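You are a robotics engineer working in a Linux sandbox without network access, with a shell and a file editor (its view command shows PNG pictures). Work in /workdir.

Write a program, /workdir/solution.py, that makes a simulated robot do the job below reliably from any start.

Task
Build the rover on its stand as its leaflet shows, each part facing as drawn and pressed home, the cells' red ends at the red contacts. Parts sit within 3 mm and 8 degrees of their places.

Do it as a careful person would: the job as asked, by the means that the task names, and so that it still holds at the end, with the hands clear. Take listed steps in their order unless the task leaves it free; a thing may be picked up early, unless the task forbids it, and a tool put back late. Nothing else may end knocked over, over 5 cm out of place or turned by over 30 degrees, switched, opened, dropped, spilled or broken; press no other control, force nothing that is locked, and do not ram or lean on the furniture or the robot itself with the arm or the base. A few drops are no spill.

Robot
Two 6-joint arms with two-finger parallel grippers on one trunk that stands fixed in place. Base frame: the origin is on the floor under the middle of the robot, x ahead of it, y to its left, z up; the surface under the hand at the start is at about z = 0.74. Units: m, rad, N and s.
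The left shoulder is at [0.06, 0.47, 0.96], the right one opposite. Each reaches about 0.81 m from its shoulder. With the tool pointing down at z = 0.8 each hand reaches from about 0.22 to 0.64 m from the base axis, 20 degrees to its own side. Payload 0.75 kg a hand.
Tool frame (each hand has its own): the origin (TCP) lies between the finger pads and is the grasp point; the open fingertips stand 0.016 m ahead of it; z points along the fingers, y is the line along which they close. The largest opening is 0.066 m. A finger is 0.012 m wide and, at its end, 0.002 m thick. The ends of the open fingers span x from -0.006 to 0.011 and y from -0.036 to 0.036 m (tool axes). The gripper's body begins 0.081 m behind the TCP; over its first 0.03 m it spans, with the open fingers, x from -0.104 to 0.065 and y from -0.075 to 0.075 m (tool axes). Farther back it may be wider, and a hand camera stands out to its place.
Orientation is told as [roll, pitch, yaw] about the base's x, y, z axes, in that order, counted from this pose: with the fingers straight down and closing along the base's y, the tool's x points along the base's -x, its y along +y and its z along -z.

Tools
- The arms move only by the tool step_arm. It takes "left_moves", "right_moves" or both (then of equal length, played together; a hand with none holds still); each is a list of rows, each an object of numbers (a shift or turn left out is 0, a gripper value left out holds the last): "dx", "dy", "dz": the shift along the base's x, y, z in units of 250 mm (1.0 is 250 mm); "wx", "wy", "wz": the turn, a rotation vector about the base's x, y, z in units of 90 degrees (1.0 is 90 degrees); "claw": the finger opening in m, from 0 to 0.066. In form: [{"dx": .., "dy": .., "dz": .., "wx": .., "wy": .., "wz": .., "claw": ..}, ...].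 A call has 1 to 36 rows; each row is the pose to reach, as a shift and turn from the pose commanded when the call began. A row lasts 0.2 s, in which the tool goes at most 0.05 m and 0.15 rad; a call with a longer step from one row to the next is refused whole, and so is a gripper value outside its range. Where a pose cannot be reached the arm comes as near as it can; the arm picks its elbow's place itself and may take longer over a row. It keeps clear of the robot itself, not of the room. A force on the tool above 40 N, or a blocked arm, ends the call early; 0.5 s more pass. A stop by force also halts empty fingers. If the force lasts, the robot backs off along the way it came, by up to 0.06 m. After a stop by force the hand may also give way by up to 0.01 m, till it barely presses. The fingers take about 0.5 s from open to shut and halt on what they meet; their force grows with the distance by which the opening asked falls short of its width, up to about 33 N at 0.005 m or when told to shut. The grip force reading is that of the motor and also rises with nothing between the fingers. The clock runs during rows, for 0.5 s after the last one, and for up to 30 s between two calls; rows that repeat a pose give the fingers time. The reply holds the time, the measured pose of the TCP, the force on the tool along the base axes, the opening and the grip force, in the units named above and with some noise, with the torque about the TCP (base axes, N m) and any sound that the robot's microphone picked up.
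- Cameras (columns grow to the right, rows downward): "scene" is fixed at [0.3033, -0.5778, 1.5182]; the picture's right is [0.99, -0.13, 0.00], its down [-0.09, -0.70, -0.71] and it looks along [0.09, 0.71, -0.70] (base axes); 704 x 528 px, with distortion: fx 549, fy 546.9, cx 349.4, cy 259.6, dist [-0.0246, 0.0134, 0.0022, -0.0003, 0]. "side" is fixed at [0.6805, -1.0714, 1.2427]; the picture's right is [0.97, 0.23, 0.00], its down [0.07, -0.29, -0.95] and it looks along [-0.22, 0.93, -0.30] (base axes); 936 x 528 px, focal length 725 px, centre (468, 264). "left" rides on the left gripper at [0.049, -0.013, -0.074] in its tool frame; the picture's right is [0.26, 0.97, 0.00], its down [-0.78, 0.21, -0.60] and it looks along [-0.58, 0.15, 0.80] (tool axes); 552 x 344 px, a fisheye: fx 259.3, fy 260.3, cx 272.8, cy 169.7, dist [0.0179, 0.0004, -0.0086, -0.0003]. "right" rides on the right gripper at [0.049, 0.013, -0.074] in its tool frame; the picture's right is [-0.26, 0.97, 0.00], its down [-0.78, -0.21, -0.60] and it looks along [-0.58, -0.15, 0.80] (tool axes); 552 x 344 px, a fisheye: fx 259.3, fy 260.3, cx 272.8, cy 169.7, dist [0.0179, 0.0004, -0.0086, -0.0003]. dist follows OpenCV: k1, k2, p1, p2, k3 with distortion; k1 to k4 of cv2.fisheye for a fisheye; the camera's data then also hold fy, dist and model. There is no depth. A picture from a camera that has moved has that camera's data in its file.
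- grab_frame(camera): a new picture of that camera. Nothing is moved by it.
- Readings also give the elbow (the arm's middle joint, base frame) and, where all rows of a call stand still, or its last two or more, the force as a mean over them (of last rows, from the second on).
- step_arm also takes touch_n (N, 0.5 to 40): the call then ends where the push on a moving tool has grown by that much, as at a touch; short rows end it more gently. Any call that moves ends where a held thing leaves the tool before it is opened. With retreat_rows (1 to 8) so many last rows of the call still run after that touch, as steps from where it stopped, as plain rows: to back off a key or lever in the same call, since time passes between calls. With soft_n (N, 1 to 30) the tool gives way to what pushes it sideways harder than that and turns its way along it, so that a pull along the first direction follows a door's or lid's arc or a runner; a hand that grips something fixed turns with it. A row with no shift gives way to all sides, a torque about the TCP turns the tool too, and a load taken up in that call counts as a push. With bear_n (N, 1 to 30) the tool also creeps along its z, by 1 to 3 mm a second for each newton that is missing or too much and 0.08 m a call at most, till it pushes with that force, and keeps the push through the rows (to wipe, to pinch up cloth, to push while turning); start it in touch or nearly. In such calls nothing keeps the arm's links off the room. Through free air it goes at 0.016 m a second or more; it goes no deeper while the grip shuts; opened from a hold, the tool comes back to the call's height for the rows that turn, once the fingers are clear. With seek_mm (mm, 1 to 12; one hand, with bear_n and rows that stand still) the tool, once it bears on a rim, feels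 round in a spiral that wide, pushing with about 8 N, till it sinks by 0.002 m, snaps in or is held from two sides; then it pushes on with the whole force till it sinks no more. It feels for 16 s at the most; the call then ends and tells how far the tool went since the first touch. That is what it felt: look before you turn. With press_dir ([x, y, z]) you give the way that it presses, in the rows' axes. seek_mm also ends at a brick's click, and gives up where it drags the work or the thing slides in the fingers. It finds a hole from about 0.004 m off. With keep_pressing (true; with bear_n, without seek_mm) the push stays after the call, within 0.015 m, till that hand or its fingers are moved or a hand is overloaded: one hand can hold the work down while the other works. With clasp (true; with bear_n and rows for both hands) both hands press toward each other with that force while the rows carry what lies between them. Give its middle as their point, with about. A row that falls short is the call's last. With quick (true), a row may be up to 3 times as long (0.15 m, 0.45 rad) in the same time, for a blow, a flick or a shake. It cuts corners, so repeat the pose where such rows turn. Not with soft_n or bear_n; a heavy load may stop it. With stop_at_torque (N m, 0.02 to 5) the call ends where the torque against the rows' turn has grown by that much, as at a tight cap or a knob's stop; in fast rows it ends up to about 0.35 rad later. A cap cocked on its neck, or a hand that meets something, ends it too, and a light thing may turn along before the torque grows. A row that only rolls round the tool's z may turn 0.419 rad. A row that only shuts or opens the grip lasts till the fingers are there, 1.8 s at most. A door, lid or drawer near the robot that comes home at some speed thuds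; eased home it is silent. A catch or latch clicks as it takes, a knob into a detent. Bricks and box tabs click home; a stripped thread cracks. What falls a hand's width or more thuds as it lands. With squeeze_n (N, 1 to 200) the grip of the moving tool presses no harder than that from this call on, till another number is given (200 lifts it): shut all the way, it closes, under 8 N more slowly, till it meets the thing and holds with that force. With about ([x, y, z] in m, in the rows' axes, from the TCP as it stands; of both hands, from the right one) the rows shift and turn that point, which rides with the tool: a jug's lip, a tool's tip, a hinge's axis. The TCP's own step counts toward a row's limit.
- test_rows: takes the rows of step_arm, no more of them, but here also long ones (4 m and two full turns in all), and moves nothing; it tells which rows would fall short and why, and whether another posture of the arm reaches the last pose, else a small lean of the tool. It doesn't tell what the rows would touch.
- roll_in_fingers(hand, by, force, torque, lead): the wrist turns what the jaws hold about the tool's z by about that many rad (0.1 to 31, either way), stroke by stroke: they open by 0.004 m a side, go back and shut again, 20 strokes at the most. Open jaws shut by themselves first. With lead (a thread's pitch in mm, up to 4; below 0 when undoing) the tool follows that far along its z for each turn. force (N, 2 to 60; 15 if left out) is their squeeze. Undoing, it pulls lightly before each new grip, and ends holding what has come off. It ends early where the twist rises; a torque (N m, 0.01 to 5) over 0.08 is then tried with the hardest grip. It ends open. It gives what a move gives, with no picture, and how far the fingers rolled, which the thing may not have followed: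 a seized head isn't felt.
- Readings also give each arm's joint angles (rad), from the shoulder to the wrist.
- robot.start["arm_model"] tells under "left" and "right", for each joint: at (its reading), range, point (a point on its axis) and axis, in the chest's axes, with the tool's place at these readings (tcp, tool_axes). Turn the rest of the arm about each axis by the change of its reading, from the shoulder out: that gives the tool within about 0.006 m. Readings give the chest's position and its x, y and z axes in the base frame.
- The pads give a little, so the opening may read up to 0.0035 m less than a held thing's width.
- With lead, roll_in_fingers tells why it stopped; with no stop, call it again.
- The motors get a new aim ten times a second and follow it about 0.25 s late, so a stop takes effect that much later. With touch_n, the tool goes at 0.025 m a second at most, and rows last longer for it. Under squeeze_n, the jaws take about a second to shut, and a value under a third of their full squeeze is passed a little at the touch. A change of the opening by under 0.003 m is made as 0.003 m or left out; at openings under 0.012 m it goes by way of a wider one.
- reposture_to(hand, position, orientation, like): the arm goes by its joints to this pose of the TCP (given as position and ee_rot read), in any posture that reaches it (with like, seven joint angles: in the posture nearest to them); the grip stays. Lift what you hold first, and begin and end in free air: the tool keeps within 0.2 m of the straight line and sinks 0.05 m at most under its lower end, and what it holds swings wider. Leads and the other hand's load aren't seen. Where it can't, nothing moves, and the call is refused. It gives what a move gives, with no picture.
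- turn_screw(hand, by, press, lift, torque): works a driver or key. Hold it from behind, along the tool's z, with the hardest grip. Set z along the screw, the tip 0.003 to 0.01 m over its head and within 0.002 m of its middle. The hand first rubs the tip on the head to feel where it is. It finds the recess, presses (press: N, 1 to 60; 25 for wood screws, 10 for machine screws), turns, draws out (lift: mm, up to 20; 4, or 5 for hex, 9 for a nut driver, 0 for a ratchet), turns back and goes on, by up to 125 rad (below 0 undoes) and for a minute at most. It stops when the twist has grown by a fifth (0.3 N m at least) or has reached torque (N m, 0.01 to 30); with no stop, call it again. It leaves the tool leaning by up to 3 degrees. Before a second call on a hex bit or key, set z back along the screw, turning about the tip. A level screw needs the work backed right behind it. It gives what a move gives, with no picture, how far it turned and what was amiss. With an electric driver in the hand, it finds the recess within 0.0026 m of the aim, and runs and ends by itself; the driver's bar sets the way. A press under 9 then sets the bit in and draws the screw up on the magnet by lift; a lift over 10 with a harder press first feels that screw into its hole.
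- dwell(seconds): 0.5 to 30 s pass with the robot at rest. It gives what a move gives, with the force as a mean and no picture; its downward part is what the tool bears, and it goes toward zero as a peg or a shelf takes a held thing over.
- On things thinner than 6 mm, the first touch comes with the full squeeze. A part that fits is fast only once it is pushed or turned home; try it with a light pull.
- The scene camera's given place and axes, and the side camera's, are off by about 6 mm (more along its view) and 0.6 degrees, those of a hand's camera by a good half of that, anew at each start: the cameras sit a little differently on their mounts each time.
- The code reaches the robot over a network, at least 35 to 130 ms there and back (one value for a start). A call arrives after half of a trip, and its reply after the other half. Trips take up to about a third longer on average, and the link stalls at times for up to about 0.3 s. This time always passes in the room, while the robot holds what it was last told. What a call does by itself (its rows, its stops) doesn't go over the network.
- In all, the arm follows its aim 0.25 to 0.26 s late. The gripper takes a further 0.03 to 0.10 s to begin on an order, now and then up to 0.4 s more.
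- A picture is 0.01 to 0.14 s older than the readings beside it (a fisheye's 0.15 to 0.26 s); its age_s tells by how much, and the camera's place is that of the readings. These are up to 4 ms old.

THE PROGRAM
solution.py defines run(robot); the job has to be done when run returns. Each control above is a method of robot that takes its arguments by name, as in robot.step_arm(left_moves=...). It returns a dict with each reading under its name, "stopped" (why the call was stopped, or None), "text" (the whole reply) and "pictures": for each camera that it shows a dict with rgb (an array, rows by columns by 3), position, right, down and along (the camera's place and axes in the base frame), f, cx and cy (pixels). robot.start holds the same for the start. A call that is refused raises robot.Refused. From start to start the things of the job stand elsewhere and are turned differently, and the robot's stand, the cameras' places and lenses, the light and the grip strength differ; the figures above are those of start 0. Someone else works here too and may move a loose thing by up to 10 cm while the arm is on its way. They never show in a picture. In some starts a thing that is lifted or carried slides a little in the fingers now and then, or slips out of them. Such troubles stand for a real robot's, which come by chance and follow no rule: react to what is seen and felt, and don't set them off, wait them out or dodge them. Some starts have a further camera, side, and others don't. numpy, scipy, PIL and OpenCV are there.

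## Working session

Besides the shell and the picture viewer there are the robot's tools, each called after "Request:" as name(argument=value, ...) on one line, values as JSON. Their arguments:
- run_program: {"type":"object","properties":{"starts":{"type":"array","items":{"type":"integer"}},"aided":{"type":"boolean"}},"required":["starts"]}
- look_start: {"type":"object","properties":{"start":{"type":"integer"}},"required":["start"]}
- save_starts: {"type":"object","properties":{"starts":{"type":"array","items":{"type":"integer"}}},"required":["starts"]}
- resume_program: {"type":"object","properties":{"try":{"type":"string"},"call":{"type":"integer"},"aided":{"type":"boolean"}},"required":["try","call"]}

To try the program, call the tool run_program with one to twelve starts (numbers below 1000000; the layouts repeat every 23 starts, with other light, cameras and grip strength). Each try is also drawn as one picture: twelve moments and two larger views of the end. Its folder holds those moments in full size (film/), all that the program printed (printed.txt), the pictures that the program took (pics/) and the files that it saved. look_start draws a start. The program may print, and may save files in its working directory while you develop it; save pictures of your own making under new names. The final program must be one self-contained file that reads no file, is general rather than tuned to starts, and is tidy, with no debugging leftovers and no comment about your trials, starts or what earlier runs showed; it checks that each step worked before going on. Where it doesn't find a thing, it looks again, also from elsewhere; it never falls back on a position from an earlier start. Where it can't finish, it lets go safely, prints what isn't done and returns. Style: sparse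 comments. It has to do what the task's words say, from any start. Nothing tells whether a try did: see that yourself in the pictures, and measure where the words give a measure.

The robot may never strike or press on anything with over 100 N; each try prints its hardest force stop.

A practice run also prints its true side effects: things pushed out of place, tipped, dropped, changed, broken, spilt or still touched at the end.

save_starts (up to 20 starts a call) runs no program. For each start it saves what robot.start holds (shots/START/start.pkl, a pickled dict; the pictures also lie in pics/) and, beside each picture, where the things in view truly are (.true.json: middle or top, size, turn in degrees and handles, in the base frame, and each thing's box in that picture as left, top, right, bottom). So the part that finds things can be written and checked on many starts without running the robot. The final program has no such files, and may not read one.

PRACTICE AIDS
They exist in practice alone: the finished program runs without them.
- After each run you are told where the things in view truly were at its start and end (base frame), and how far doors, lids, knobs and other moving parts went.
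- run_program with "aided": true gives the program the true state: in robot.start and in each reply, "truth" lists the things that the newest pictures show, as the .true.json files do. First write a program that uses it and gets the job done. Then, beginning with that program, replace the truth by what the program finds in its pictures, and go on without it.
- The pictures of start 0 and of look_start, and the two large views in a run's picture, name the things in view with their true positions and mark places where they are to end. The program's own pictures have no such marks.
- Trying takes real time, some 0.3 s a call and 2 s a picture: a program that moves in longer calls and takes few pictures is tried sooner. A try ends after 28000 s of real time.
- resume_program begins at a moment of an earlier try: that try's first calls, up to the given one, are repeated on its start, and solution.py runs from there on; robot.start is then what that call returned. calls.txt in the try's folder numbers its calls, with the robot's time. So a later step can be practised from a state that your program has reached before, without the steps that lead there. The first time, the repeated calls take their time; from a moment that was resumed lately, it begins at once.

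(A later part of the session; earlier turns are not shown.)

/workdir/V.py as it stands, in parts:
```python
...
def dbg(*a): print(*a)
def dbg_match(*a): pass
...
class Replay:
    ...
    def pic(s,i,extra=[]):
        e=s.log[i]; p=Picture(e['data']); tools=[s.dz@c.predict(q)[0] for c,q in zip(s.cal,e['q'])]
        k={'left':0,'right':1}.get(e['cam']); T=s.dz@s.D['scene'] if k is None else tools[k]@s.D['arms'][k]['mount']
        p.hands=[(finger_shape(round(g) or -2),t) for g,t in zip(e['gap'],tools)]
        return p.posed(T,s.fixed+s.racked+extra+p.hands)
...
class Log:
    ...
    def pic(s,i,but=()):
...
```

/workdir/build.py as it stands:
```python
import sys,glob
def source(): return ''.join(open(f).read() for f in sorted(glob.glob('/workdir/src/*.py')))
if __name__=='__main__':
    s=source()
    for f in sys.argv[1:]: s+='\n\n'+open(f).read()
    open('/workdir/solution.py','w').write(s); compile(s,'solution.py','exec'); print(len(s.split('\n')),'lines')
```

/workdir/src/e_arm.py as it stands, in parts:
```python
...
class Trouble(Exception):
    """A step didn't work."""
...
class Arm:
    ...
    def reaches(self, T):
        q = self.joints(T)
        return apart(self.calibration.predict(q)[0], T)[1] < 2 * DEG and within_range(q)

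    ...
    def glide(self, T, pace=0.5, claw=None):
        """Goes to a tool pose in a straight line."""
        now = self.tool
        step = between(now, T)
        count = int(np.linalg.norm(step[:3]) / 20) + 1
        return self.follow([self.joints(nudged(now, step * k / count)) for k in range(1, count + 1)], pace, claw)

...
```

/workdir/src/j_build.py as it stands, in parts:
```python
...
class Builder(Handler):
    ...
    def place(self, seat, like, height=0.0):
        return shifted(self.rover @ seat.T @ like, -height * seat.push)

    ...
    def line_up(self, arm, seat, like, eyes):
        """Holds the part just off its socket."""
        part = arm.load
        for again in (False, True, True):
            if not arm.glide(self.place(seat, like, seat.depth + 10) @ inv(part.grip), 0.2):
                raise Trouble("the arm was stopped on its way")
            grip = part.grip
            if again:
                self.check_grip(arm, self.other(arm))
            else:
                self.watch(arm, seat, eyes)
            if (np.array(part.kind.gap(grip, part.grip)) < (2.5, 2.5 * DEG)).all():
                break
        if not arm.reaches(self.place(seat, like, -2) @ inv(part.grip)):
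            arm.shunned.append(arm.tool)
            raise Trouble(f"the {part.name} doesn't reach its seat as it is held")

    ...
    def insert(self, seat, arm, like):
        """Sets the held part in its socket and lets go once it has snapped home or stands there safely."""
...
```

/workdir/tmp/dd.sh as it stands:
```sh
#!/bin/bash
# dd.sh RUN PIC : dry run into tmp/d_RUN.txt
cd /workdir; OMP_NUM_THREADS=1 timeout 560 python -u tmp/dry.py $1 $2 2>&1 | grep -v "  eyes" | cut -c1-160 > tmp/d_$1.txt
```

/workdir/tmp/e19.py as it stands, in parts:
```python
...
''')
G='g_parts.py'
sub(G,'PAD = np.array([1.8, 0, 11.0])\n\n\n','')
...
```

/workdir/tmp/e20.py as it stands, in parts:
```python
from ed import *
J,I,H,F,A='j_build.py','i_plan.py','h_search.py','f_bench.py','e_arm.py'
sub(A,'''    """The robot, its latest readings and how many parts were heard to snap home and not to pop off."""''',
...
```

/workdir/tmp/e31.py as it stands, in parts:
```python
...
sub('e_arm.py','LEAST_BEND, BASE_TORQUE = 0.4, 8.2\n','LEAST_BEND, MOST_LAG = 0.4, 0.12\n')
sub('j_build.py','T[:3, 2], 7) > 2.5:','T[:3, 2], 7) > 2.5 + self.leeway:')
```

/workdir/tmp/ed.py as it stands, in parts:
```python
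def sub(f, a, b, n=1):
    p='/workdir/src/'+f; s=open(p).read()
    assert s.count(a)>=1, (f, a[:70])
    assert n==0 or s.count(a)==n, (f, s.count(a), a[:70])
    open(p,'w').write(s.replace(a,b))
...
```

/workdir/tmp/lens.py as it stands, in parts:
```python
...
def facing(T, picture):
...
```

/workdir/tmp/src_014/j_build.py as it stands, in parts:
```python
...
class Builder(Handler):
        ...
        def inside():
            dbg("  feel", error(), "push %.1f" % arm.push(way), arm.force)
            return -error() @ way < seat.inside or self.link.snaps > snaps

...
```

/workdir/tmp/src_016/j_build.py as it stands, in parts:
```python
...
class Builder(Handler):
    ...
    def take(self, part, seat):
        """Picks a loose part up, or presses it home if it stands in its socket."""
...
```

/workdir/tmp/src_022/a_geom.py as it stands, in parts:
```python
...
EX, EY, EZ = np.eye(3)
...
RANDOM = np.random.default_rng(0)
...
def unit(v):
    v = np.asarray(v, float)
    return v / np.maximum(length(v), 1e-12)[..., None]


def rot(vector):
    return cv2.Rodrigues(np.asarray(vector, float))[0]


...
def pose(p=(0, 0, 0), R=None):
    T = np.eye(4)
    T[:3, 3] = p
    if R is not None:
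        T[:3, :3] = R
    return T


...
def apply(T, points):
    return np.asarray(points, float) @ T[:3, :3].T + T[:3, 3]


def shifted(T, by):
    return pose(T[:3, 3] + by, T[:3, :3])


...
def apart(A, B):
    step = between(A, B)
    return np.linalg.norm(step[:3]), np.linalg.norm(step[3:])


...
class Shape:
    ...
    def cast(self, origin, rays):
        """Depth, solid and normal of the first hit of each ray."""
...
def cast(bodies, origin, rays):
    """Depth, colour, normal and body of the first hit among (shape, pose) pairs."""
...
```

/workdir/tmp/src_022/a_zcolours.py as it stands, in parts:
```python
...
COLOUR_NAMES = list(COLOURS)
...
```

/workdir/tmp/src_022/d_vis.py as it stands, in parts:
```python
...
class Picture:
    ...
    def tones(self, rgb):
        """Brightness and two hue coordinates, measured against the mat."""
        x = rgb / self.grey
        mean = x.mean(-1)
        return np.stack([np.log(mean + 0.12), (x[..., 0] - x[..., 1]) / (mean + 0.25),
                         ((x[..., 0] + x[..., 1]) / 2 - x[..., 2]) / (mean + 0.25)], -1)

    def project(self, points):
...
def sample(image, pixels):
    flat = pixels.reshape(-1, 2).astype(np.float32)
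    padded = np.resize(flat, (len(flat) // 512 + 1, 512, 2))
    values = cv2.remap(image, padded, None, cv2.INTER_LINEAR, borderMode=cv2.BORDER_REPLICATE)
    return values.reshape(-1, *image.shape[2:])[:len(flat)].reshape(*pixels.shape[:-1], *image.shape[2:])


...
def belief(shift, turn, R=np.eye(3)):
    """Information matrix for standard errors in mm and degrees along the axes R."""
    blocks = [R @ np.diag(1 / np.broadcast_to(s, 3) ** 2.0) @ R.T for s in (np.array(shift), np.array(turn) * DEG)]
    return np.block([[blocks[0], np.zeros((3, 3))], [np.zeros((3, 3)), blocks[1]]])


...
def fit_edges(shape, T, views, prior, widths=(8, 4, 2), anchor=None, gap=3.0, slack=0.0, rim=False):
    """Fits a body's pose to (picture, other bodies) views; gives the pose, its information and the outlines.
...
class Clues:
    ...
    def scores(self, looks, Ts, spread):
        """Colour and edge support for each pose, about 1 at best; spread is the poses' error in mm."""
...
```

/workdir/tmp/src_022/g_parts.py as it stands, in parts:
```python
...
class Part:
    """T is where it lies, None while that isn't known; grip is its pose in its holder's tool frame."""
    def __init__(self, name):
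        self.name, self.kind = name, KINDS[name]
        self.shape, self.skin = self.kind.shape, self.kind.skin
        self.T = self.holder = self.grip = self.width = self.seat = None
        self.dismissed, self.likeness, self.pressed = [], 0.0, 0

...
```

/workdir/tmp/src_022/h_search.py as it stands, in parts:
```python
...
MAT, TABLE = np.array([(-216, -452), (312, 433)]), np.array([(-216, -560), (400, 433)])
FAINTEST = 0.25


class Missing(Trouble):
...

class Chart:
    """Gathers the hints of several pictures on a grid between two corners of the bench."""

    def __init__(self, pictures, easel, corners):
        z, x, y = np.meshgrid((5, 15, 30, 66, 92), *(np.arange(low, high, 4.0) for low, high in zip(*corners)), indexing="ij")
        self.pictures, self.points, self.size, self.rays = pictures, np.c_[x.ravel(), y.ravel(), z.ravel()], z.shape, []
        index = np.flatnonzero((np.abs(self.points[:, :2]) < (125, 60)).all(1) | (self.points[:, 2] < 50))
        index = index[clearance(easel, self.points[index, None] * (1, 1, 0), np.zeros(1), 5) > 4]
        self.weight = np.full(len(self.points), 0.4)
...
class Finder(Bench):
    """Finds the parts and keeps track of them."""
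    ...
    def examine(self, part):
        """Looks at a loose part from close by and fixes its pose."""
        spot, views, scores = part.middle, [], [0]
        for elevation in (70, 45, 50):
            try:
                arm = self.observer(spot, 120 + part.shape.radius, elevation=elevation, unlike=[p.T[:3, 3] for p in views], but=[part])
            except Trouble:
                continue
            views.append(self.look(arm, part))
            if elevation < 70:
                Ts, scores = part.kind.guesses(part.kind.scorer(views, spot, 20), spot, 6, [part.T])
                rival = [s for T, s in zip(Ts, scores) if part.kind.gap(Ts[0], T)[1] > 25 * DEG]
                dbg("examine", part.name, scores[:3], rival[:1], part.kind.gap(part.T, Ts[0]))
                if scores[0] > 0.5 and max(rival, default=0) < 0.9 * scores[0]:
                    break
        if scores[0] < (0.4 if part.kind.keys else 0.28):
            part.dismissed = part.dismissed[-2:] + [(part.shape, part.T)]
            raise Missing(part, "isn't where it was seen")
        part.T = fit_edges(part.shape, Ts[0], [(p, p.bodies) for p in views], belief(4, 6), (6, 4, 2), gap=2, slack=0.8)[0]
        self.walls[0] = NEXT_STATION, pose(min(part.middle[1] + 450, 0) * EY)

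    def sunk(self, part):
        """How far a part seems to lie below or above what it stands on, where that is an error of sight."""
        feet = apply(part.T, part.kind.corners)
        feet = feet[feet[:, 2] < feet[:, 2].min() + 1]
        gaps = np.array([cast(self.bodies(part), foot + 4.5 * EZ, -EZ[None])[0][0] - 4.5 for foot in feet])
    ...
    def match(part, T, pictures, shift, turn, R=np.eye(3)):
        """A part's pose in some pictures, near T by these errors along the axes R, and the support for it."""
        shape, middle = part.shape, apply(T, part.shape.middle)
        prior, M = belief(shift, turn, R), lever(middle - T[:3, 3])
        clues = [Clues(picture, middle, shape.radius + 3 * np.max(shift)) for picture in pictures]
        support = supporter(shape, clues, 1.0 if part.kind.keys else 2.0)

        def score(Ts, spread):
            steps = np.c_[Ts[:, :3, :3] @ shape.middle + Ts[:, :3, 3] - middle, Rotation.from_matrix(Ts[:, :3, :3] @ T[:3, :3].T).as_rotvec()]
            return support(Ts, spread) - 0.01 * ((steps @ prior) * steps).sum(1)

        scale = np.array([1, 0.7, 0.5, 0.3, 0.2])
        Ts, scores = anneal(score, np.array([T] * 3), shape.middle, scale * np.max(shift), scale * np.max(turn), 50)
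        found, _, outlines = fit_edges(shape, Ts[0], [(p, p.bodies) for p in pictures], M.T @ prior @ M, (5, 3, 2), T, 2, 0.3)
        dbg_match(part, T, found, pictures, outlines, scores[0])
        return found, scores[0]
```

```bash
cd /workdir; cat > tmp/e32.py <<'E'
from ed import *
sub('h_search.py','FAINTEST = 0.25\n','FAINTEST = 0.25\nABOUT_FACE = pose((-4, 0, 0), rot(np.pi * EZ))\n')
sub('h_search.py','class Chart:','''def facing(part, T, pictures):
    """How much pictures speak for the mast's lens being where pose T has it rather than on the head's other side."""
    total = 0.0
    for picture in pictures if part.name == "mast" else ():
        eye, spots = picture.T[:3, 3], apply(T, RANDOM.uniform((-18, -14, 77), (14, 14, 99), (600, 3)))
        light, shown = picture.tones(sample(picture.smooth, picture.project(spots)))[:, 0], picture.inside(picture.project(spots))
        hits = [cast([(part.shape, A)] + picture.bodies, eye, unit(spots - eye)) for A in (T, T @ ABOUT_FACE)]
        colours = [np.where(shown & (colour >= 0), np.take(COLOUR_NAMES, colour), "") for _, colour, _, _ in hits]
        head = light[(colours[0] == "grey") & (colours[1] == "grey")]
        for k, sign in enumerate((1, -1)):
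            lens = light[(colours[k] == "black") & (hits[k][3] == 0) & np.isin(colours[1 - k], ("grey", "mat"))]
            if len(lens) > 5 and len(head) > 30 and np.median(head) > -0.8:
                total += sign * min(len(lens) / 30, 1) * np.clip((np.median(head) - np.median(lens)) / 0.35 - 1, -1, 1)
    return total


class Chart:''')
sub('h_search.py','''        part.T = fit_edges(part.shape, Ts[0], [(p, p.bodies) for p in views], belief(4, 6), (6, 4, 2), gap=2, slack=0.8)[0]
''','''        part.T = fit_edges(part.shape, Ts[0], [(p, p.bodies) for p in views], belief(4, 6), (6, 4, 2), gap=2, slack=0.8)[0]
        part.facing = facing(part, part.T, views)
        dbg("facing %.1f" % part.facing)
        if part.facing < -0.5:
            part.facing = 0.0
            part.T = self.match(part, part.T @ ABOUT_FACE, views, 3, 4)[0]
''')
sub('h_search.py','''        dbg_match(part, T, found''','''        if scores[0] > FAINTEST:
            part.facing += facing(part, found, pictures)
        dbg_match(part, T, found''')
sub('g_parts.py','self.dismissed, self.likeness, self.pressed = [], 0.0, 0','self.dismissed, self.likeness, self.facing, self.pressed = [], 0.0, 0.0, 0')
sub('j_build.py','''        if not arm.reaches(self.place(seat, like, -2)''','''        dbg("  facing %.1f" % part.facing)
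        if part.facing < -0.5:
            part.grip, part.facing = part.grip @ ABOUT_FACE, -part.facing
            arm.glide(shifted(arm.tool, -25 * seat.push), 0.2)
            raise Trouble(f"the {part.name} faces the wrong way")
        if not arm.reaches(self.place(seat, like, -2)''')
sub('h_search.py','dbg("facing %.1f" % part.facing)','dbg("facing %.1f" % part.facing) if part.name == "mast" else 0')
sub('j_build.py','dbg("  facing %.1f" % part.facing)','dbg("  facing %.1f" % part.facing) if part.name == "mast" else 0')
E
cd tmp; python e32.py; cd ..; cat > tmp/lens2.py <<'E'
import sys; sys.path.insert(0,'/workdir')
from V import *
for run in sys.argv[1:]:
    L=Log(run); txt=open(f'/workdir/runs/{run}/dbg.txt').read(); out=[]
    for m in re.finditer(r'p(\d+) pick mast',txt):
        i=int(m.group(1)); ex=[int(x) for x in re.findall(r'p(\d+) examine mast',txt) if i-2<int(x)<=i]
        first=min(ex)-1; views=[L.pic(j,('mast',)) for j in range(first,i+1)]
        M=[x for x in L.matches if x['pic']==i+1 and x['name']=='mast']
        if not M: continue
        part=Part('mast'); T=M[0]['prior']; f=facing(part,T,views)
        A,s=Finder.match(part,T@ABOUT_FACE,views,3,4); g=part.facing; part.facing=0
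        B,s2=Finder.match(part,A@ABOUT_FACE,views,3,4)
        out.append('%.1f/%.1f/%.1f(%.0f)'%(f,g,part.facing,apart(B,T)[0]))
    print(run,' '.join(out))
E
OMP_NUM_THREADS=1 python tmp/lens2.py $(cd runs; ls -d 022_* 019_*)
```

```text
019_start15 2.0/-2.0/2.0(0) 2.0/-2.0/2.0(1)
019_start16 2.0/-2.0/2.0(0)
019_start18 -3.0/2.5/-2.8(0) 3.0/-3.0/3.0(1)
019_start21 2.0/-2.0/2.0(0)
019_start25 2.0/-2.0/1.9(1) 1.4/-1.3/1.5(1)
019_start32 2.0/-2.0/2.0(1) 1.9/-1.9/1.9(1) 2.0/-2.0/2.0(1) 2.0/-2.0/2.0(1) 1.1/-2.0/1.5(1) 2.0/-2.0/2.0(1) 2.0/-2.0/2.0(1) 2.0/-2.0/2.0(0) 2.0/-2.0/1.5(0) 1.7/-2.0/1.8(1)
019_start35 3.0/-3.0/3.0(1) 1.9/-1.9/1.9(1) 2.0/-2.0/2.0(1)
019_start36 1.8/-1.8/1.8(1) 1.7/-1.8/1.8(1) 0.7/-0.9/0.6(8) 0.9/0.0/1.2(1)
022_start46 1.9/-2.0/2.0(0)
022_start50 2.0/-1.9/2.0(0) 2.0/-2.0/2.0(1)
022_start52 1.8/-1.8/1.9(1) 2.0/-2.0/2.0(1)
022_start54 2.0/-2.0/1.9(1) 2.0/-2.0/2.0(1)
022_start56 2.0/-2.0/2.0(1)
022_start60 3.2/-3.2/3.0(0) 2.1/-2.2/1.9(1) 1.8/-1.8/1.7(1) 2.0/-2.3/2.2(2) 3.0/-3.3/3.0(1)
022_start65 2.9/-2.9/2.9(1)
022_start66 2.9/-2.9/2.9(0)
```

```bash
cd /workdir; python build.py t_dev.py; rm -rf tmp/src_025; cp -r src tmp/src_025; timeout 500 bash tmp/dd.sh 019_start15 19; tail -5 tmp/d_019_start15.txt | cut -c1-200
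```

```text
2825 lines
 792 pick wheel left cost 1.2 (0, 0) 55.4 [ 0.  -0.7 -0.7] [0. 0. 0.] sunk 0.4 
 810 next wheel left [('finish', 0.9)]
 844 pick wheel left cost 1.0 (0, 0) 55.4 [ 0.  -0.9 -0.5] [0. 0. 0.] sunk 0.4 
 860 next wheel left [('finish', 0.4)]
cpu 47.716986894607544 t 885.8000000000002
```

Request:
run_program(starts=[70,71,72,78,81,82,91,74])

```text
start 70: the program ran to its end; ended at 2637 s after 1500 calls; force stops 2, the hardest at 49 N; side effects: cl stick0 tipped; cl stick1 tipped; cl stick0 was pushed out of place; cl stick1 was pushed out of place; picture: runs/025_start70/film.png
truly, at the start (base frame, m): rover wheel middle [0.555, 0.289, 0.771], turned 0.0 degrees; rover wheel middle [0.555, 0.243, 0.771], turned 0.0 degrees; rover wheel middle [0.555, 0.197, 0.771], turned 0.0 degrees; rover wheel middle [0.555, 0.151, 0.771], turned 0.0 degrees; rover cell middle [0.347, 0.14, 0.753], turned -90.0 degrees; rover cell middle [0.387, 0.14, 0.753], turned -90.0 degrees; rover computer middle [0.447, 0.237, 0.755], turned 137.0 degrees; rover heat sink middle [0.366, 0.307, 0.748], turned 55.0 degrees; motor board middle [0.477, -0.089, 0.752], turned -152.0 degrees; rover fuse middle [0.449, 0.082, 0.743], turned -91.0 degrees; rover lamp middle [0.617, -0.002, 0.752], turned 134.0 degrees; rover lamp middle [0.584, -0.427, 0.752], turned -130.0 degrees; laser scanner middle [0.372, -0.117, 0.758], turned 22.0 degrees; camera mast middle [0.642, 0.091, 0.749], turned -12.0 degrees; range sensor middle [0.676, -0.232, 0.747], turned 15.0 degrees; rover bumper middle [0.445, -0.424, 0.75], turned -34.0 degrees
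truly, at the end (base frame, m): rover wheel middle [0.418, 0.037, 0.78], turned 0.0 degrees; rover wheel middle [0.522, 0.037, 0.78], turned 0.0 degrees; rover wheel middle [0.419, -0.077, 0.78], turned -180.0 degrees; rover wheel middle [0.523, -0.077, 0.78], turned -180.0 degrees; rover cell middle [0.453, -0.02, 0.805], turned -90.0 degrees; rover cell middle [0.487, -0.02, 0.805], turned -90.0 degrees; rover computer middle [0.47, -0.02, 0.829], turned -90.0 degrees; rover heat sink middle [0.476, -0.02, 0.832], turned 90.0 degrees; motor board middle [0.443, -0.02, 0.833], turned -90.0 degrees; rover fuse middle [0.528, -0.049, 0.806], turned -88.0 degrees; rover lamp middle [0.405, -0.051, 0.808], turned 38.0 degrees; rover lamp middle [0.404, 0.011, 0.808], turned 108.0 degrees; laser scanner middle [0.55, -0.02, 0.823], turned 125.0 degrees; camera mast middle [0.403, -0.02, 0.847], turned -90.0 degrees; range sensor middle [0.841, -0.197, 0.755], turned -68.0 degrees; rover bumper middle [0.358, -0.021, 0.806], turned -89.0 degrees
t 2637 cpu 381 pics 410 calls 1500 seated 15 ['range sensor'] rss 789

start 71: the program ran to its end; ended at 2143 s after 1291 calls; force stops 0; side effects: none; picture: runs/025_start71/film.png
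truly, at the start (base frame, m): rover wheel middle [0.555, 0.339, 0.771], turned 0.0 degrees; rover wheel middle [0.555, 0.293, 0.771], turned 0.0 degrees; rover wheel middle [0.555, 0.247, 0.771], turned 0.0 degrees; rover wheel middle [0.555, 0.201, 0.771], turned 0.0 degrees; rover cell middle [0.347, 0.19, 0.753], turned -90.0 degrees; rover cell middle [0.387, 0.19, 0.753], turned -90.0 degrees; rover computer middle [0.456, 0.139, 0.748], turned -177.0 degrees; rover heat sink middle [0.472, -0.058, 0.748], turned -48.0 degrees; motor board middle [0.629, 0.059, 0.752], turned 99.0 degrees; rover fuse middle [0.315, 0.102, 0.743], turned 165.0 degrees; rover lamp middle [0.402, -0.067, 0.752], turned -23.0 degrees; rover lamp middle [0.524, -0.359, 0.752], turned 115.0 degrees; laser scanner middle [0.293, -0.184, 0.758], turned 16.0 degrees; camera mast middle [0.419, -0.253, 0.751], turned -92.0 degrees; range sensor middle [0.598, -0.146, 0.757], turned 160.0 degrees; rover bumper middle [0.39, -0.341, 0.75], turned -31.0 degrees
truly, at the end (base frame, m): rover wheel middle [0.418, 0.087, 0.78], turned 0.0 degrees; rover wheel middle [0.522, 0.087, 0.78], turned 0.0 degrees; rover wheel middle [0.419, -0.027, 0.78], turned -180.0 degrees; rover wheel middle [0.522, -0.027, 0.78], turned -180.0 degrees; rover cell middle [0.453, 0.03, 0.805], turned -90.0 degrees; rover cell middle [0.487, 0.03, 0.805], turned -90.0 degrees; rover computer middle [0.47, 0.03, 0.829], turned -90.0 degrees; rover heat sink middle [0.476, 0.03, 0.832], turned 0.0 degrees; motor board middle [0.443, 0.03, 0.833], turned -90.0 degrees; rover fuse middle [0.527, 0.001, 0.806], turned 92.0 degrees; rover lamp middle [0.404, -0.001, 0.808], turned 9.0 degrees; rover lamp middle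 [0.404, 0.061, 0.808], turned 11.0 degrees; laser scanner middle [0.55, 0.03, 0.823], turned 35.0 degrees; camera mast middle [0.403, 0.03, 0.847], turned -90.0 degrees; range sensor middle [0.375, 0.029, 0.814], turned -89.0 degrees; rover bumper middle [0.358, 0.029, 0.806], turned 91.0 degrees
t 2143 cpu 272 pics 326 calls 1291 seated 16 [] rss 710

start 72: the program ran to its end; ended at 1781 s after 1072 calls; force stops 0; side effects: none; picture: runs/025_start72/film.png
truly, at the start (base frame, m): rover wheel middle [0.555, 0.289, 0.771], turned 0.0 degrees; rover wheel middle [0.555, 0.243, 0.771], turned 0.0 degrees; rover wheel middle [0.555, 0.197, 0.771], turned 0.0 degrees; rover wheel middle [0.555, 0.151, 0.771], turned 0.0 degrees; rover cell middle [0.347, 0.14, 0.753], turned -90.0 degrees; rover cell middle [0.387, 0.14, 0.753], turned -90.0 degrees; rover computer middle [0.464, 0.239, 0.753], turned -153.0 degrees; rover heat sink middle [0.637, 0.126, 0.748], turned -76.0 degrees; motor board middle [0.327, -0.115, 0.752], turned -34.0 degrees; rover fuse middle [0.523, -0.241, 0.743], turned -102.0 degrees; rover lamp middle [0.297, -0.386, 0.752], turned 41.0 degrees; rover lamp middle [0.508, -0.368, 0.752], turned -54.0 degrees; laser scanner middle [0.455, 0.104, 0.758], turned 47.0 degrees; camera mast middle [0.653, -0.021, 0.749], turned -64.0 degrees; range sensor middle [0.629, -0.098, 0.747], turned 137.0 degrees; rover bumper middle [0.543, -0.159, 0.754], turned -65.0 degrees
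truly, at the end (base frame, m): rover wheel middle [0.418, 0.037, 0.78], turned 0.0 degrees; rover wheel middle [0.522, 0.037, 0.78], turned 0.0 degrees; rover wheel middle [0.419, -0.077, 0.78], turned -180.0 degrees; rover wheel middle [0.523, -0.077, 0.78], turned -180.0 degrees; rover cell middle [0.453, -0.02, 0.806], turned -89.0 degrees; rover cell middle [0.487, -0.02, 0.805], turned -90.0 degrees; rover computer middle [0.47, -0.02, 0.829], turned -90.0 degrees; rover heat sink middle [0.476, -0.02, 0.832], turned -180.0 degrees; motor board middle [0.443, -0.02, 0.833], turned -90.0 degrees; rover fuse middle [0.528, -0.049, 0.806], turned -88.0 degrees; rover lamp middle [0.404, 0.011, 0.808], turned -113.0 degrees; rover lamp middle [0.405, -0.051, 0.808], turned 167.0 degrees; laser scanner middle [0.55, -0.02, 0.823], turned 83.0 degrees; camera mast middle [0.403, -0.02, 0.847], turned -89.0 degrees; range sensor middle [0.375, -0.021, 0.814], turned -90.0 degrees; rover bumper middle [0.358, -0.021, 0.806], turned -89.0 degrees
t 1781 cpu 206 pics 232 calls 1072 seated 16 [] rss 636

start 78: the program ran to its end; ended at 2371 s after 1443 calls; force stops 0; side effects: none; picture: runs/025_start78/film.png
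truly, at the start (base frame, m): rover wheel middle [0.555, 0.289, 0.771], turned 0.0 degrees; rover wheel middle [0.555, 0.243, 0.771], turned 0.0 degrees; rover wheel middle [0.555, 0.197, 0.771], turned 0.0 degrees; rover wheel middle [0.555, 0.151, 0.771], turned 0.0 degrees; rover cell middle [0.347, 0.14, 0.753], turned -90.0 degrees; rover cell middle [0.387, 0.14, 0.753], turned -90.0 degrees; rover computer middle [0.346, 0.324, 0.748], turned -125.0 degrees; rover heat sink middle [0.467, 0.355, 0.748], turned -32.0 degrees; motor board middle [0.525, -0.239, 0.752], turned 82.0 degrees; rover fuse middle [0.732, -0.249, 0.743], turned -20.0 degrees; rover lamp middle [0.309, -0.214, 0.752], turned 152.0 degrees; rover lamp middle [0.516, -0.184, 0.752], turned -176.0 degrees; laser scanner middle [0.386, -0.138, 0.758], turned -23.0 degrees; camera mast middle [0.532, -0.101, 0.749], turned -87.0 degrees; range sensor middle [0.616, 0.021, 0.747], turned 158.0 degrees; rover bumper middle [0.603, -0.221, 0.752], turned 11.0 degrees
truly, at the end (base frame, m): rover wheel middle [0.418, 0.037, 0.78], turned -180.0 degrees; rover wheel middle [0.522, 0.037, 0.78], turned -180.0 degrees; rover wheel middle [0.419, -0.077, 0.78], turned 0.0 degrees; rover wheel middle [0.523, -0.077, 0.78], turned -180.0 degrees; rover cell middle [0.454, -0.02, 0.805], turned -90.0 degrees; rover cell middle [0.487, -0.02, 0.805], turned -90.0 degrees; rover computer middle [0.471, -0.02, 0.829], turned -90.0 degrees; rover heat sink middle [0.477, -0.02, 0.832], turned 0.0 degrees; motor board middle [0.021, 0.189, 0.053], turned -165.0 degrees; rover fuse middle [0.528, -0.05, 0.806], turned -90.0 degrees; rover lamp middle [0.404, 0.011, 0.808], turned -57.0 degrees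; rover lamp middle [0.405, -0.051, 0.808], turned -61.0 degrees; laser scanner middle [0.551, -0.02, 0.823], turned 79.0 degrees; camera mast middle [0.403, -0.02, 0.847], turned -90.0 degrees; range sensor middle [0.376, -0.02, 0.814], turned -89.0 degrees; rover bumper middle [0.359, -0.02, 0.806], turned -89.0 degrees
t 2371 cpu 290 pics 342 calls 1443 seated 15 ['motor board'] rss 716

start 81: the program ran to its end; ended at 1955 s after 1244 calls; force stops 0; side effects: none; picture: runs/025_start81/film.png
truly, at the start (base frame, m): rover wheel middle [0.555, 0.439, 0.771], turned 0.0 degrees; rover wheel middle [0.555, 0.393, 0.771], turned 0.0 degrees; rover wheel middle [0.555, 0.347, 0.771], turned 0.0 degrees; rover wheel middle [0.555, 0.301, 0.771], turned 0.0 degrees; rover cell middle [0.346, 0.29, 0.753], turned -90.0 degrees; rover cell middle [0.386, 0.29, 0.753], turned -90.0 degrees; rover computer middle [0.412, 0.49, 0.748], turned 168.0 degrees; rover heat sink middle [0.294, 0.213, 0.748], turned 133.0 degrees; motor board middle [0.422, 0.03, 0.752], turned 77.0 degrees; rover fuse middle [0.451, 0.014, 0.744], turned -147.0 degrees; rover lamp middle [0.406, -0.115, 0.752], turned -122.0 degrees; rover lamp middle [0.686, -0.132, 0.752], turned -85.0 degrees; laser scanner middle [0.313, -0.143, 0.758], turned -178.0 degrees; camera mast middle [0.336, -0.048, 0.749], turned -50.0 degrees; range sensor middle [0.598, -0.023, 0.75], turned 29.0 degrees; rover bumper middle [0.321, 0.058, 0.75], turned -16.0 degrees
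truly, at the end (base frame, m): rover wheel middle [0.418, 0.187, 0.78], turned 0.0 degrees; rover wheel middle [0.522, 0.187, 0.78], turned 180.0 degrees; rover wheel middle [0.418, 0.073, 0.78], turned 0.0 degrees; rover wheel middle [0.522, 0.073, 0.78], turned 180.0 degrees; rover cell middle [0.453, 0.13, 0.805], turned -90.0 degrees; rover cell middle [0.487, 0.13, 0.805], turned -91.0 degrees; rover computer middle [0.47, 0.13, 0.829], turned -91.0 degrees; rover heat sink middle [0.476, 0.13, 0.832], turned 180.0 degrees; motor board middle [0.443, 0.13, 0.833], turned -91.0 degrees; rover fuse middle [0.473, 0.471, 0.743], turned 10.0 degrees; rover lamp middle [0.404, 0.099, 0.808], turned 136.0 degrees; rover lamp middle [0.404, 0.161, 0.808], turned -57.0 degrees; laser scanner middle [0.55, 0.13, 0.823], turned -111.0 degrees; camera mast middle [0.403, 0.13, 0.847], turned -90.0 degrees; range sensor middle [0.375, 0.13, 0.814], turned -89.0 degrees; rover bumper middle [0.358, 0.13, 0.806], turned 90.0 degrees
t 1955 cpu 214 pics 279 calls 1244 seated 15 ['fuse'] rss 476

start 82: the program ran to its end; ended at 1763 s after 1167 calls; force stops 1, the hardest at 40 N; side effects: none; picture: runs/025_start82/film.png
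truly, at the start (base frame, m): rover wheel middle [0.555, 0.339, 0.771], turned 0.0 degrees; rover wheel middle [0.555, 0.293, 0.771], turned 0.0 degrees; rover wheel middle [0.555, 0.247, 0.771], turned 0.0 degrees; rover wheel middle [0.555, 0.201, 0.771], turned 0.0 degrees; rover cell middle [0.347, 0.19, 0.753], turned -90.0 degrees; rover cell middle [0.387, 0.19, 0.753], turned -90.0 degrees; rover computer middle [0.552, 0.418, 0.748], turned -154.0 degrees; rover heat sink middle [0.458, 0.236, 0.748], turned 124.0 degrees; motor board middle [0.438, -0.308, 0.749], turned 177.0 degrees; rover fuse middle [0.31, 0.03, 0.743], turned 148.0 degrees; rover lamp middle [0.663, -0.207, 0.752], turned -27.0 degrees; rover lamp middle [0.487, -0.328, 0.752], turned -123.0 degrees; laser scanner middle [0.331, -0.309, 0.758], turned 1.0 degrees; camera mast middle [0.633, 0.057, 0.749], turned -101.0 degrees; range sensor middle [0.589, -0.218, 0.75], turned 16.0 degrees; rover bumper middle [0.519, -0.092, 0.746], turned -76.0 degrees
truly, at the end (base frame, m): rover wheel middle [0.418, 0.087, 0.78], turned 0.0 degrees; rover wheel middle [0.522, 0.087, 0.78], turned 0.0 degrees; rover wheel middle [0.418, -0.027, 0.78], turned -180.0 degrees; rover wheel middle [0.522, -0.027, 0.78], turned 0.0 degrees; rover cell middle [0.453, 0.03, 0.805], turned -91.0 degrees; rover cell middle [0.487, 0.03, 0.805], turned -89.0 degrees; rover computer middle [0.47, 0.03, 0.829], turned -90.0 degrees; rover heat sink middle [0.476, 0.03, 0.832], turned 0.0 degrees; motor board middle [0.443, 0.03, 0.833], turned -90.0 degrees; rover fuse middle [0.527, 0.001, 0.806], turned -89.0 degrees; rover lamp middle [0.404, -0.001, 0.808], turned 75.0 degrees; rover lamp middle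 [0.404, 0.061, 0.808], turned 70.0 degrees; laser scanner middle [0.55, 0.03, 0.823], turned 83.0 degrees; camera mast middle [0.403, 0.03, 0.847], turned -89.0 degrees; range sensor middle [0.375, 0.03, 0.814], turned -90.0 degrees; rover bumper middle [0.358, 0.03, 0.806], turned -89.0 degrees
t 1763 cpu 209 pics 259 calls 1167 seated 16 [] rss 604

start 91: the program ran to its end; ended at 2596 s after 1446 calls; force stops 2, the hardest at 52 N; side effects: cl stick0 tipped; cl yellow tipped; cl stick1 tipped; cl stick2 tipped; cl blue tipped; cl stick2 was pushed out of place; picture: runs/025_start91/film.png
truly, at the start (base frame, m): rover wheel middle [0.555, 0.289, 0.771], turned 0.0 degrees; rover wheel middle [0.555, 0.243, 0.771], turned 0.0 degrees; rover wheel middle [0.555, 0.197, 0.771], turned 0.0 degrees; rover wheel middle [0.555, 0.151, 0.771], turned 0.0 degrees; rover cell middle [0.347, 0.14, 0.753], turned -90.0 degrees; rover cell middle [0.387, 0.14, 0.753], turned -90.0 degrees; rover computer middle [0.308, 0.324, 0.748], turned -161.0 degrees; rover heat sink middle [0.635, -0.042, 0.748], turned -162.0 degrees; motor board middle [0.611, -0.294, 0.752], turned -99.0 degrees; rover fuse middle [0.551, -0.451, 0.743], turned 146.0 degrees; rover lamp middle [0.643, -0.35, 0.752], turned 10.0 degrees; rover lamp middle [0.53, -0.403, 0.752], turned -72.0 degrees; laser scanner middle [0.382, -0.114, 0.758], turned -52.0 degrees; camera mast middle [0.347, -0.285, 0.749], turned -73.0 degrees; range sensor middle [0.366, -0.37, 0.747], turned -157.0 degrees; rover bumper middle [0.304, -0.055, 0.75], turned 95.0 degrees
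truly, at the end (base frame, m): rover wheel middle [0.418, 0.037, 0.78], turned 0.0 degrees; rover wheel middle [0.522, 0.037, 0.78], turned 0.0 degrees; rover wheel middle [0.418, -0.077, 0.78], turned -180.0 degrees; rover wheel middle [0.522, -0.077, 0.78], turned 180.0 degrees; rover cell middle [0.453, -0.02, 0.805], turned -90.0 degrees; rover cell middle [0.487, -0.02, 0.805], turned -90.0 degrees; rover computer middle [0.47, -0.02, 0.829], turned -90.0 degrees; rover heat sink middle [0.476, -0.02, 0.832], turned -180.0 degrees; motor board middle [0.443, -0.02, 0.833], turned -90.0 degrees; rover fuse middle [0.527, -0.05, 0.806], turned -89.0 degrees; rover lamp middle [0.404, 0.011, 0.808], turned 29.0 degrees; rover lamp middle [0.404, -0.051, 0.808], turned 45.0 degrees; laser scanner middle [0.374, -0.111, 0.757], turned -52.0 degrees; camera mast middle [0.402, -0.02, 0.847], turned -90.0 degrees; range sensor middle [0.375, -0.02, 0.814], turned -90.0 degrees; rover bumper middle [0.358, -0.02, 0.806], turned -90.0 degrees
t 2595 cpu 369 pics 397 calls 1446 seated 15 ['scanner'] rss 896

start 74: the program ran to its end; ended at 1470 s after 975 calls; force stops 0; side effects: none; picture: runs/025_start74/film.png
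truly, at the start (base frame, m): rover wheel middle [0.555, 0.339, 0.771], turned 0.0 degrees; rover wheel middle [0.555, 0.293, 0.771], turned 0.0 degrees; rover wheel middle [0.555, 0.247, 0.771], turned 0.0 degrees; rover wheel middle [0.555, 0.201, 0.771], turned 0.0 degrees; rover cell middle [0.347, 0.19, 0.753], turned -90.0 degrees; rover cell middle [0.387, 0.19, 0.753], turned -90.0 degrees; rover computer middle [0.425, 0.321, 0.758], turned 154.0 degrees; rover heat sink middle [0.674, 0.332, 0.748], turned 44.0 degrees; motor board middle [0.42, -0.065, 0.752], turned -53.0 degrees; rover fuse middle [0.504, -0.067, 0.743], turned 135.0 degrees; rover lamp middle [0.659, -0.229, 0.752], turned 134.0 degrees; rover lamp middle [0.529, -0.119, 0.747], turned 89.0 degrees; laser scanner middle [0.619, -0.094, 0.758], turned 101.0 degrees; camera mast middle [0.344, -0.329, 0.749], turned -96.0 degrees; range sensor middle [0.593, -0.297, 0.751], turned 126.0 degrees; rover bumper middle [0.341, -0.04, 0.75], turned -23.0 degrees
truly, at the end (base frame, m): rover wheel middle [0.417, 0.087, 0.78], turned 0.0 degrees; rover wheel middle [0.521, 0.087, 0.78], turned 0.0 degrees; rover wheel middle [0.418, -0.027, 0.78], turned 0.0 degrees; rover wheel middle [0.522, -0.027, 0.78], turned 0.0 degrees; rover cell middle [0.453, 0.03, 0.805], turned -89.0 degrees; rover cell middle [0.487, 0.03, 0.805], turned -89.0 degrees; rover computer middle [0.47, 0.03, 0.829], turned -90.0 degrees; rover heat sink middle [0.476, 0.03, 0.832], turned 90.0 degrees; motor board middle [0.443, 0.03, 0.833], turned -90.0 degrees; rover fuse middle [0.527, 0.001, 0.806], turned -91.0 degrees; rover lamp middle [0.404, 0.061, 0.808], turned 177.0 degrees; rover lamp middle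 [0.404, -0.001, 0.808], turned -104.0 degrees; laser scanner middle [0.55, 0.03, 0.823], turned 102.0 degrees; camera mast middle [0.402, 0.03, 0.847], turned -90.0 degrees; range sensor middle [0.375, 0.03, 0.814], turned -90.0 degrees; rover bumper middle [0.358, 0.029, 0.806], turned -89.0 degrees
t 1470 cpu 174 pics 226 calls 975 seated 16 [] rss 479
```

```bash
cd /workdir; cat tmp/s.sh; for s in 70 91; do echo "=== $s"; bash tmp/s.sh 025_start$s "!!|GAVE|~ stop|rake|thud|pop|stroke|heard: [^s]" 170; done
```

```text
#!/bin/bash
# condensed log: s.sh RUN [regex]
sed -E 's/np\.float64\(([0-9.]{1,4})[0-9e-]*\)/\1/g; s/ +/ /g' runs/$1/dbg.txt | grep -E "${2:-pick|!!|peck|unsnap|after|GAVE|~|pressed home|unheard|no hold|next .*(hand_over|set_down)}" | cut -c1-${3:-120}
=== 70
 168 c74 p32 rake mast [178.5 110.8 8.9] [(None, 25.0), ('bumper', 14.6)]
 199 c92 p36 next bumper right [('stroke', inf), ('hand_over', 15.4)]
 233 c110 p39 next bumper left [('stroke', 8.2), ('hand_over', 21.6)]
 258 c130 p40 stroke bumper left [ 0. 130. 0.] height -1.6
 536 c310 p81 rake lamp [153.2 17.2 12. ] [(None, 25.0), ('bumper', 7.7), ('mast', 13.2)]
 580 c330 p86 next bumper right [('stroke', 6.7), ('hand_over', 15.0)]
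 601 c341 p87 stroke bumper right [ -65. -112.6 0. ] height -2.5
 630 c352 p89 ~ stopped in row 7 (right hand): the held thing left the tool; the commanded pose is now the measured one heard: thud | stopped in row 7 (right hand): the h
 632 c352 p89 !! the arm was stopped on its way
 632 c353 p90 !! the bumper has slipped out
 975 c578 p142 !! the motor board isn't where it was seen
1129 c668 p162 !! the scanner isn't between the fingers
1139 c674 p165 !! the scanner isn't where it was seen
1483 c825 p234 !! the scanner isn't where it was seen
1780 c1003 p282 !! the range sensor isn't between the fingers
1808 c1020 p285 !! the range sensor isn't between the fingers
1824 c1027 p288 !! the range sensor isn't where it was seen
1848 c1038 p293 rake range sensor [ 378.1 -175.2 14.7] [(None, 25.0), ('mast', 27.4)]
1848 c1038 p293 !! the range sensor can't be reached
1857 c1042 p295 rake range sensor [ 376.8 -175.2 14.7] [(None, 25.0), ('mast', 27.4)]
1857 c1042 p295 !! the range sensor can't be reached
1864 c1046 p297 rake range sensor [ 377.8 -175.3 14.7] [(None, 25.0), ('mast', 27.3)]
1864 c1046 p297 !! the range sensor can't be reached
1871 c1050 p299 rake range sensor [ 377.5 -175.3 14.8] [(None, 25.0), ('mast', 27.3)]
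1871 c1050 p299 !! the range sensor can't be reached
1878 c1054 p301 rake range sensor [ 377.4 -175.2 14.7] [(None, 25.0), ('mast', 27.3)]
1878 c1054 p301 !! the range sensor can't be reached
1885 c1058 p303 rake range sensor [ 377.4 -175.4 14.7] [(None, 25.0), ('mast', 27.3)]
1885 c1058 p303 !! the range sensor can't be reached
1892 c1062 p305 rake range sensor [ 377.7 -175.3 14.7] [(None, 25.0), ('mast', 27.3)]
1892 c1062 p305 !! the range sensor can't be reached
1892 c1062 p305 GAVE UP range sensor the range sensor can't be reached
1936 c1086 p310 ~ stopped in row 7 (left hand): the held thing left the tool; the commanded pose is now the measured one heard: thud | stopped in row 7 (left hand): the h
1940 c1086 p310 !! the arm was stopped on its way
1940 c1087 p311 !! the mast has slipped out
2226 c1256 p349 !! no free way for the arm
2293 c1287 p356 ~ stopped in row 3 (right hand): the force on the tool passed its limit at 49 N (the readings are from after the stop); the commanded pose is now the meas
2295 c1287 p356 !! the arm was stopped on its way
2336 c1310 p366 ~ stopped in row 2 (right hand): the force on the tool passed its limit at 40 N (the readings are from after the stop); the commanded pose is now the meas
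2352 c1317 p370 !! the wheel doesn't go in
2543 c1440 p395 ~ stopped in row 6 (left hand): the held thing left the tool; the commanded pose is now the measured one stopped in row 6 (left hand): the held thing left
2545 c1441 p396 !! the wheel has slipped out
=== 91
 638 c384 p103 rake heat sink [171.7 -21.8 8. ] [(None, 25.0), ('bumper', 8.0), ('mast', 8.0)]
 666 c400 p107 next mast right [('stroke', 6.4), ('set_down', 17.0)]
 686 c412 p108 stroke mast right [-35. -60.6 0. ] height -1.4
 925 c548 p137 !! the scanner isn't where it was seen
1001 c585 p150 !! the scanner isn't between the fingers
1010 c591 p153 !! the scanner isn't where it was seen
1049 c610 p162 !! the scanner isn't where it was seen
1251 c704 p200 !! the scanner isn't between the fingers
1253 c707 p201 ~ stopped in row 14 (right hand): the force on the tool passed its limit at 46 N (the readings are from after the stop); the commanded pose is now the meas
1266 c713 p203 !! the scanner isn't where it was seen
1296 c730 p206 !! the scanner isn't between the fingers
1306 c736 p209 !! the scanner isn't where it was seen
1324 c745 p213 ~ stopped in row 17 (right hand): the force on the tool passed its limit at 52 N (the readings are from after the stop); the commanded pose is now the meas
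1365 c761 p220 ~ None heard: thud
1663 c890 p280 !! the scanner isn't where it was seen
1690 c903 p286 !! the scanner isn't where it was seen
1732 c925 p293 !! the scanner isn't between the fingers
1768 c945 p297 !! the scanner isn't between the fingers
1798 c965 p301 !! the scanner isn't between the fingers
1824 c977 p305 !! the fingers can't get round the scanner
1847 c992 p308 !! the scanner isn't between the fingers
1847 c992 p308 GAVE UP scanner the scanner isn't between the fingers
2347 c1297 p363 !! no free way for the arm
2412 c1329 p369 !! no free way for the arm
```

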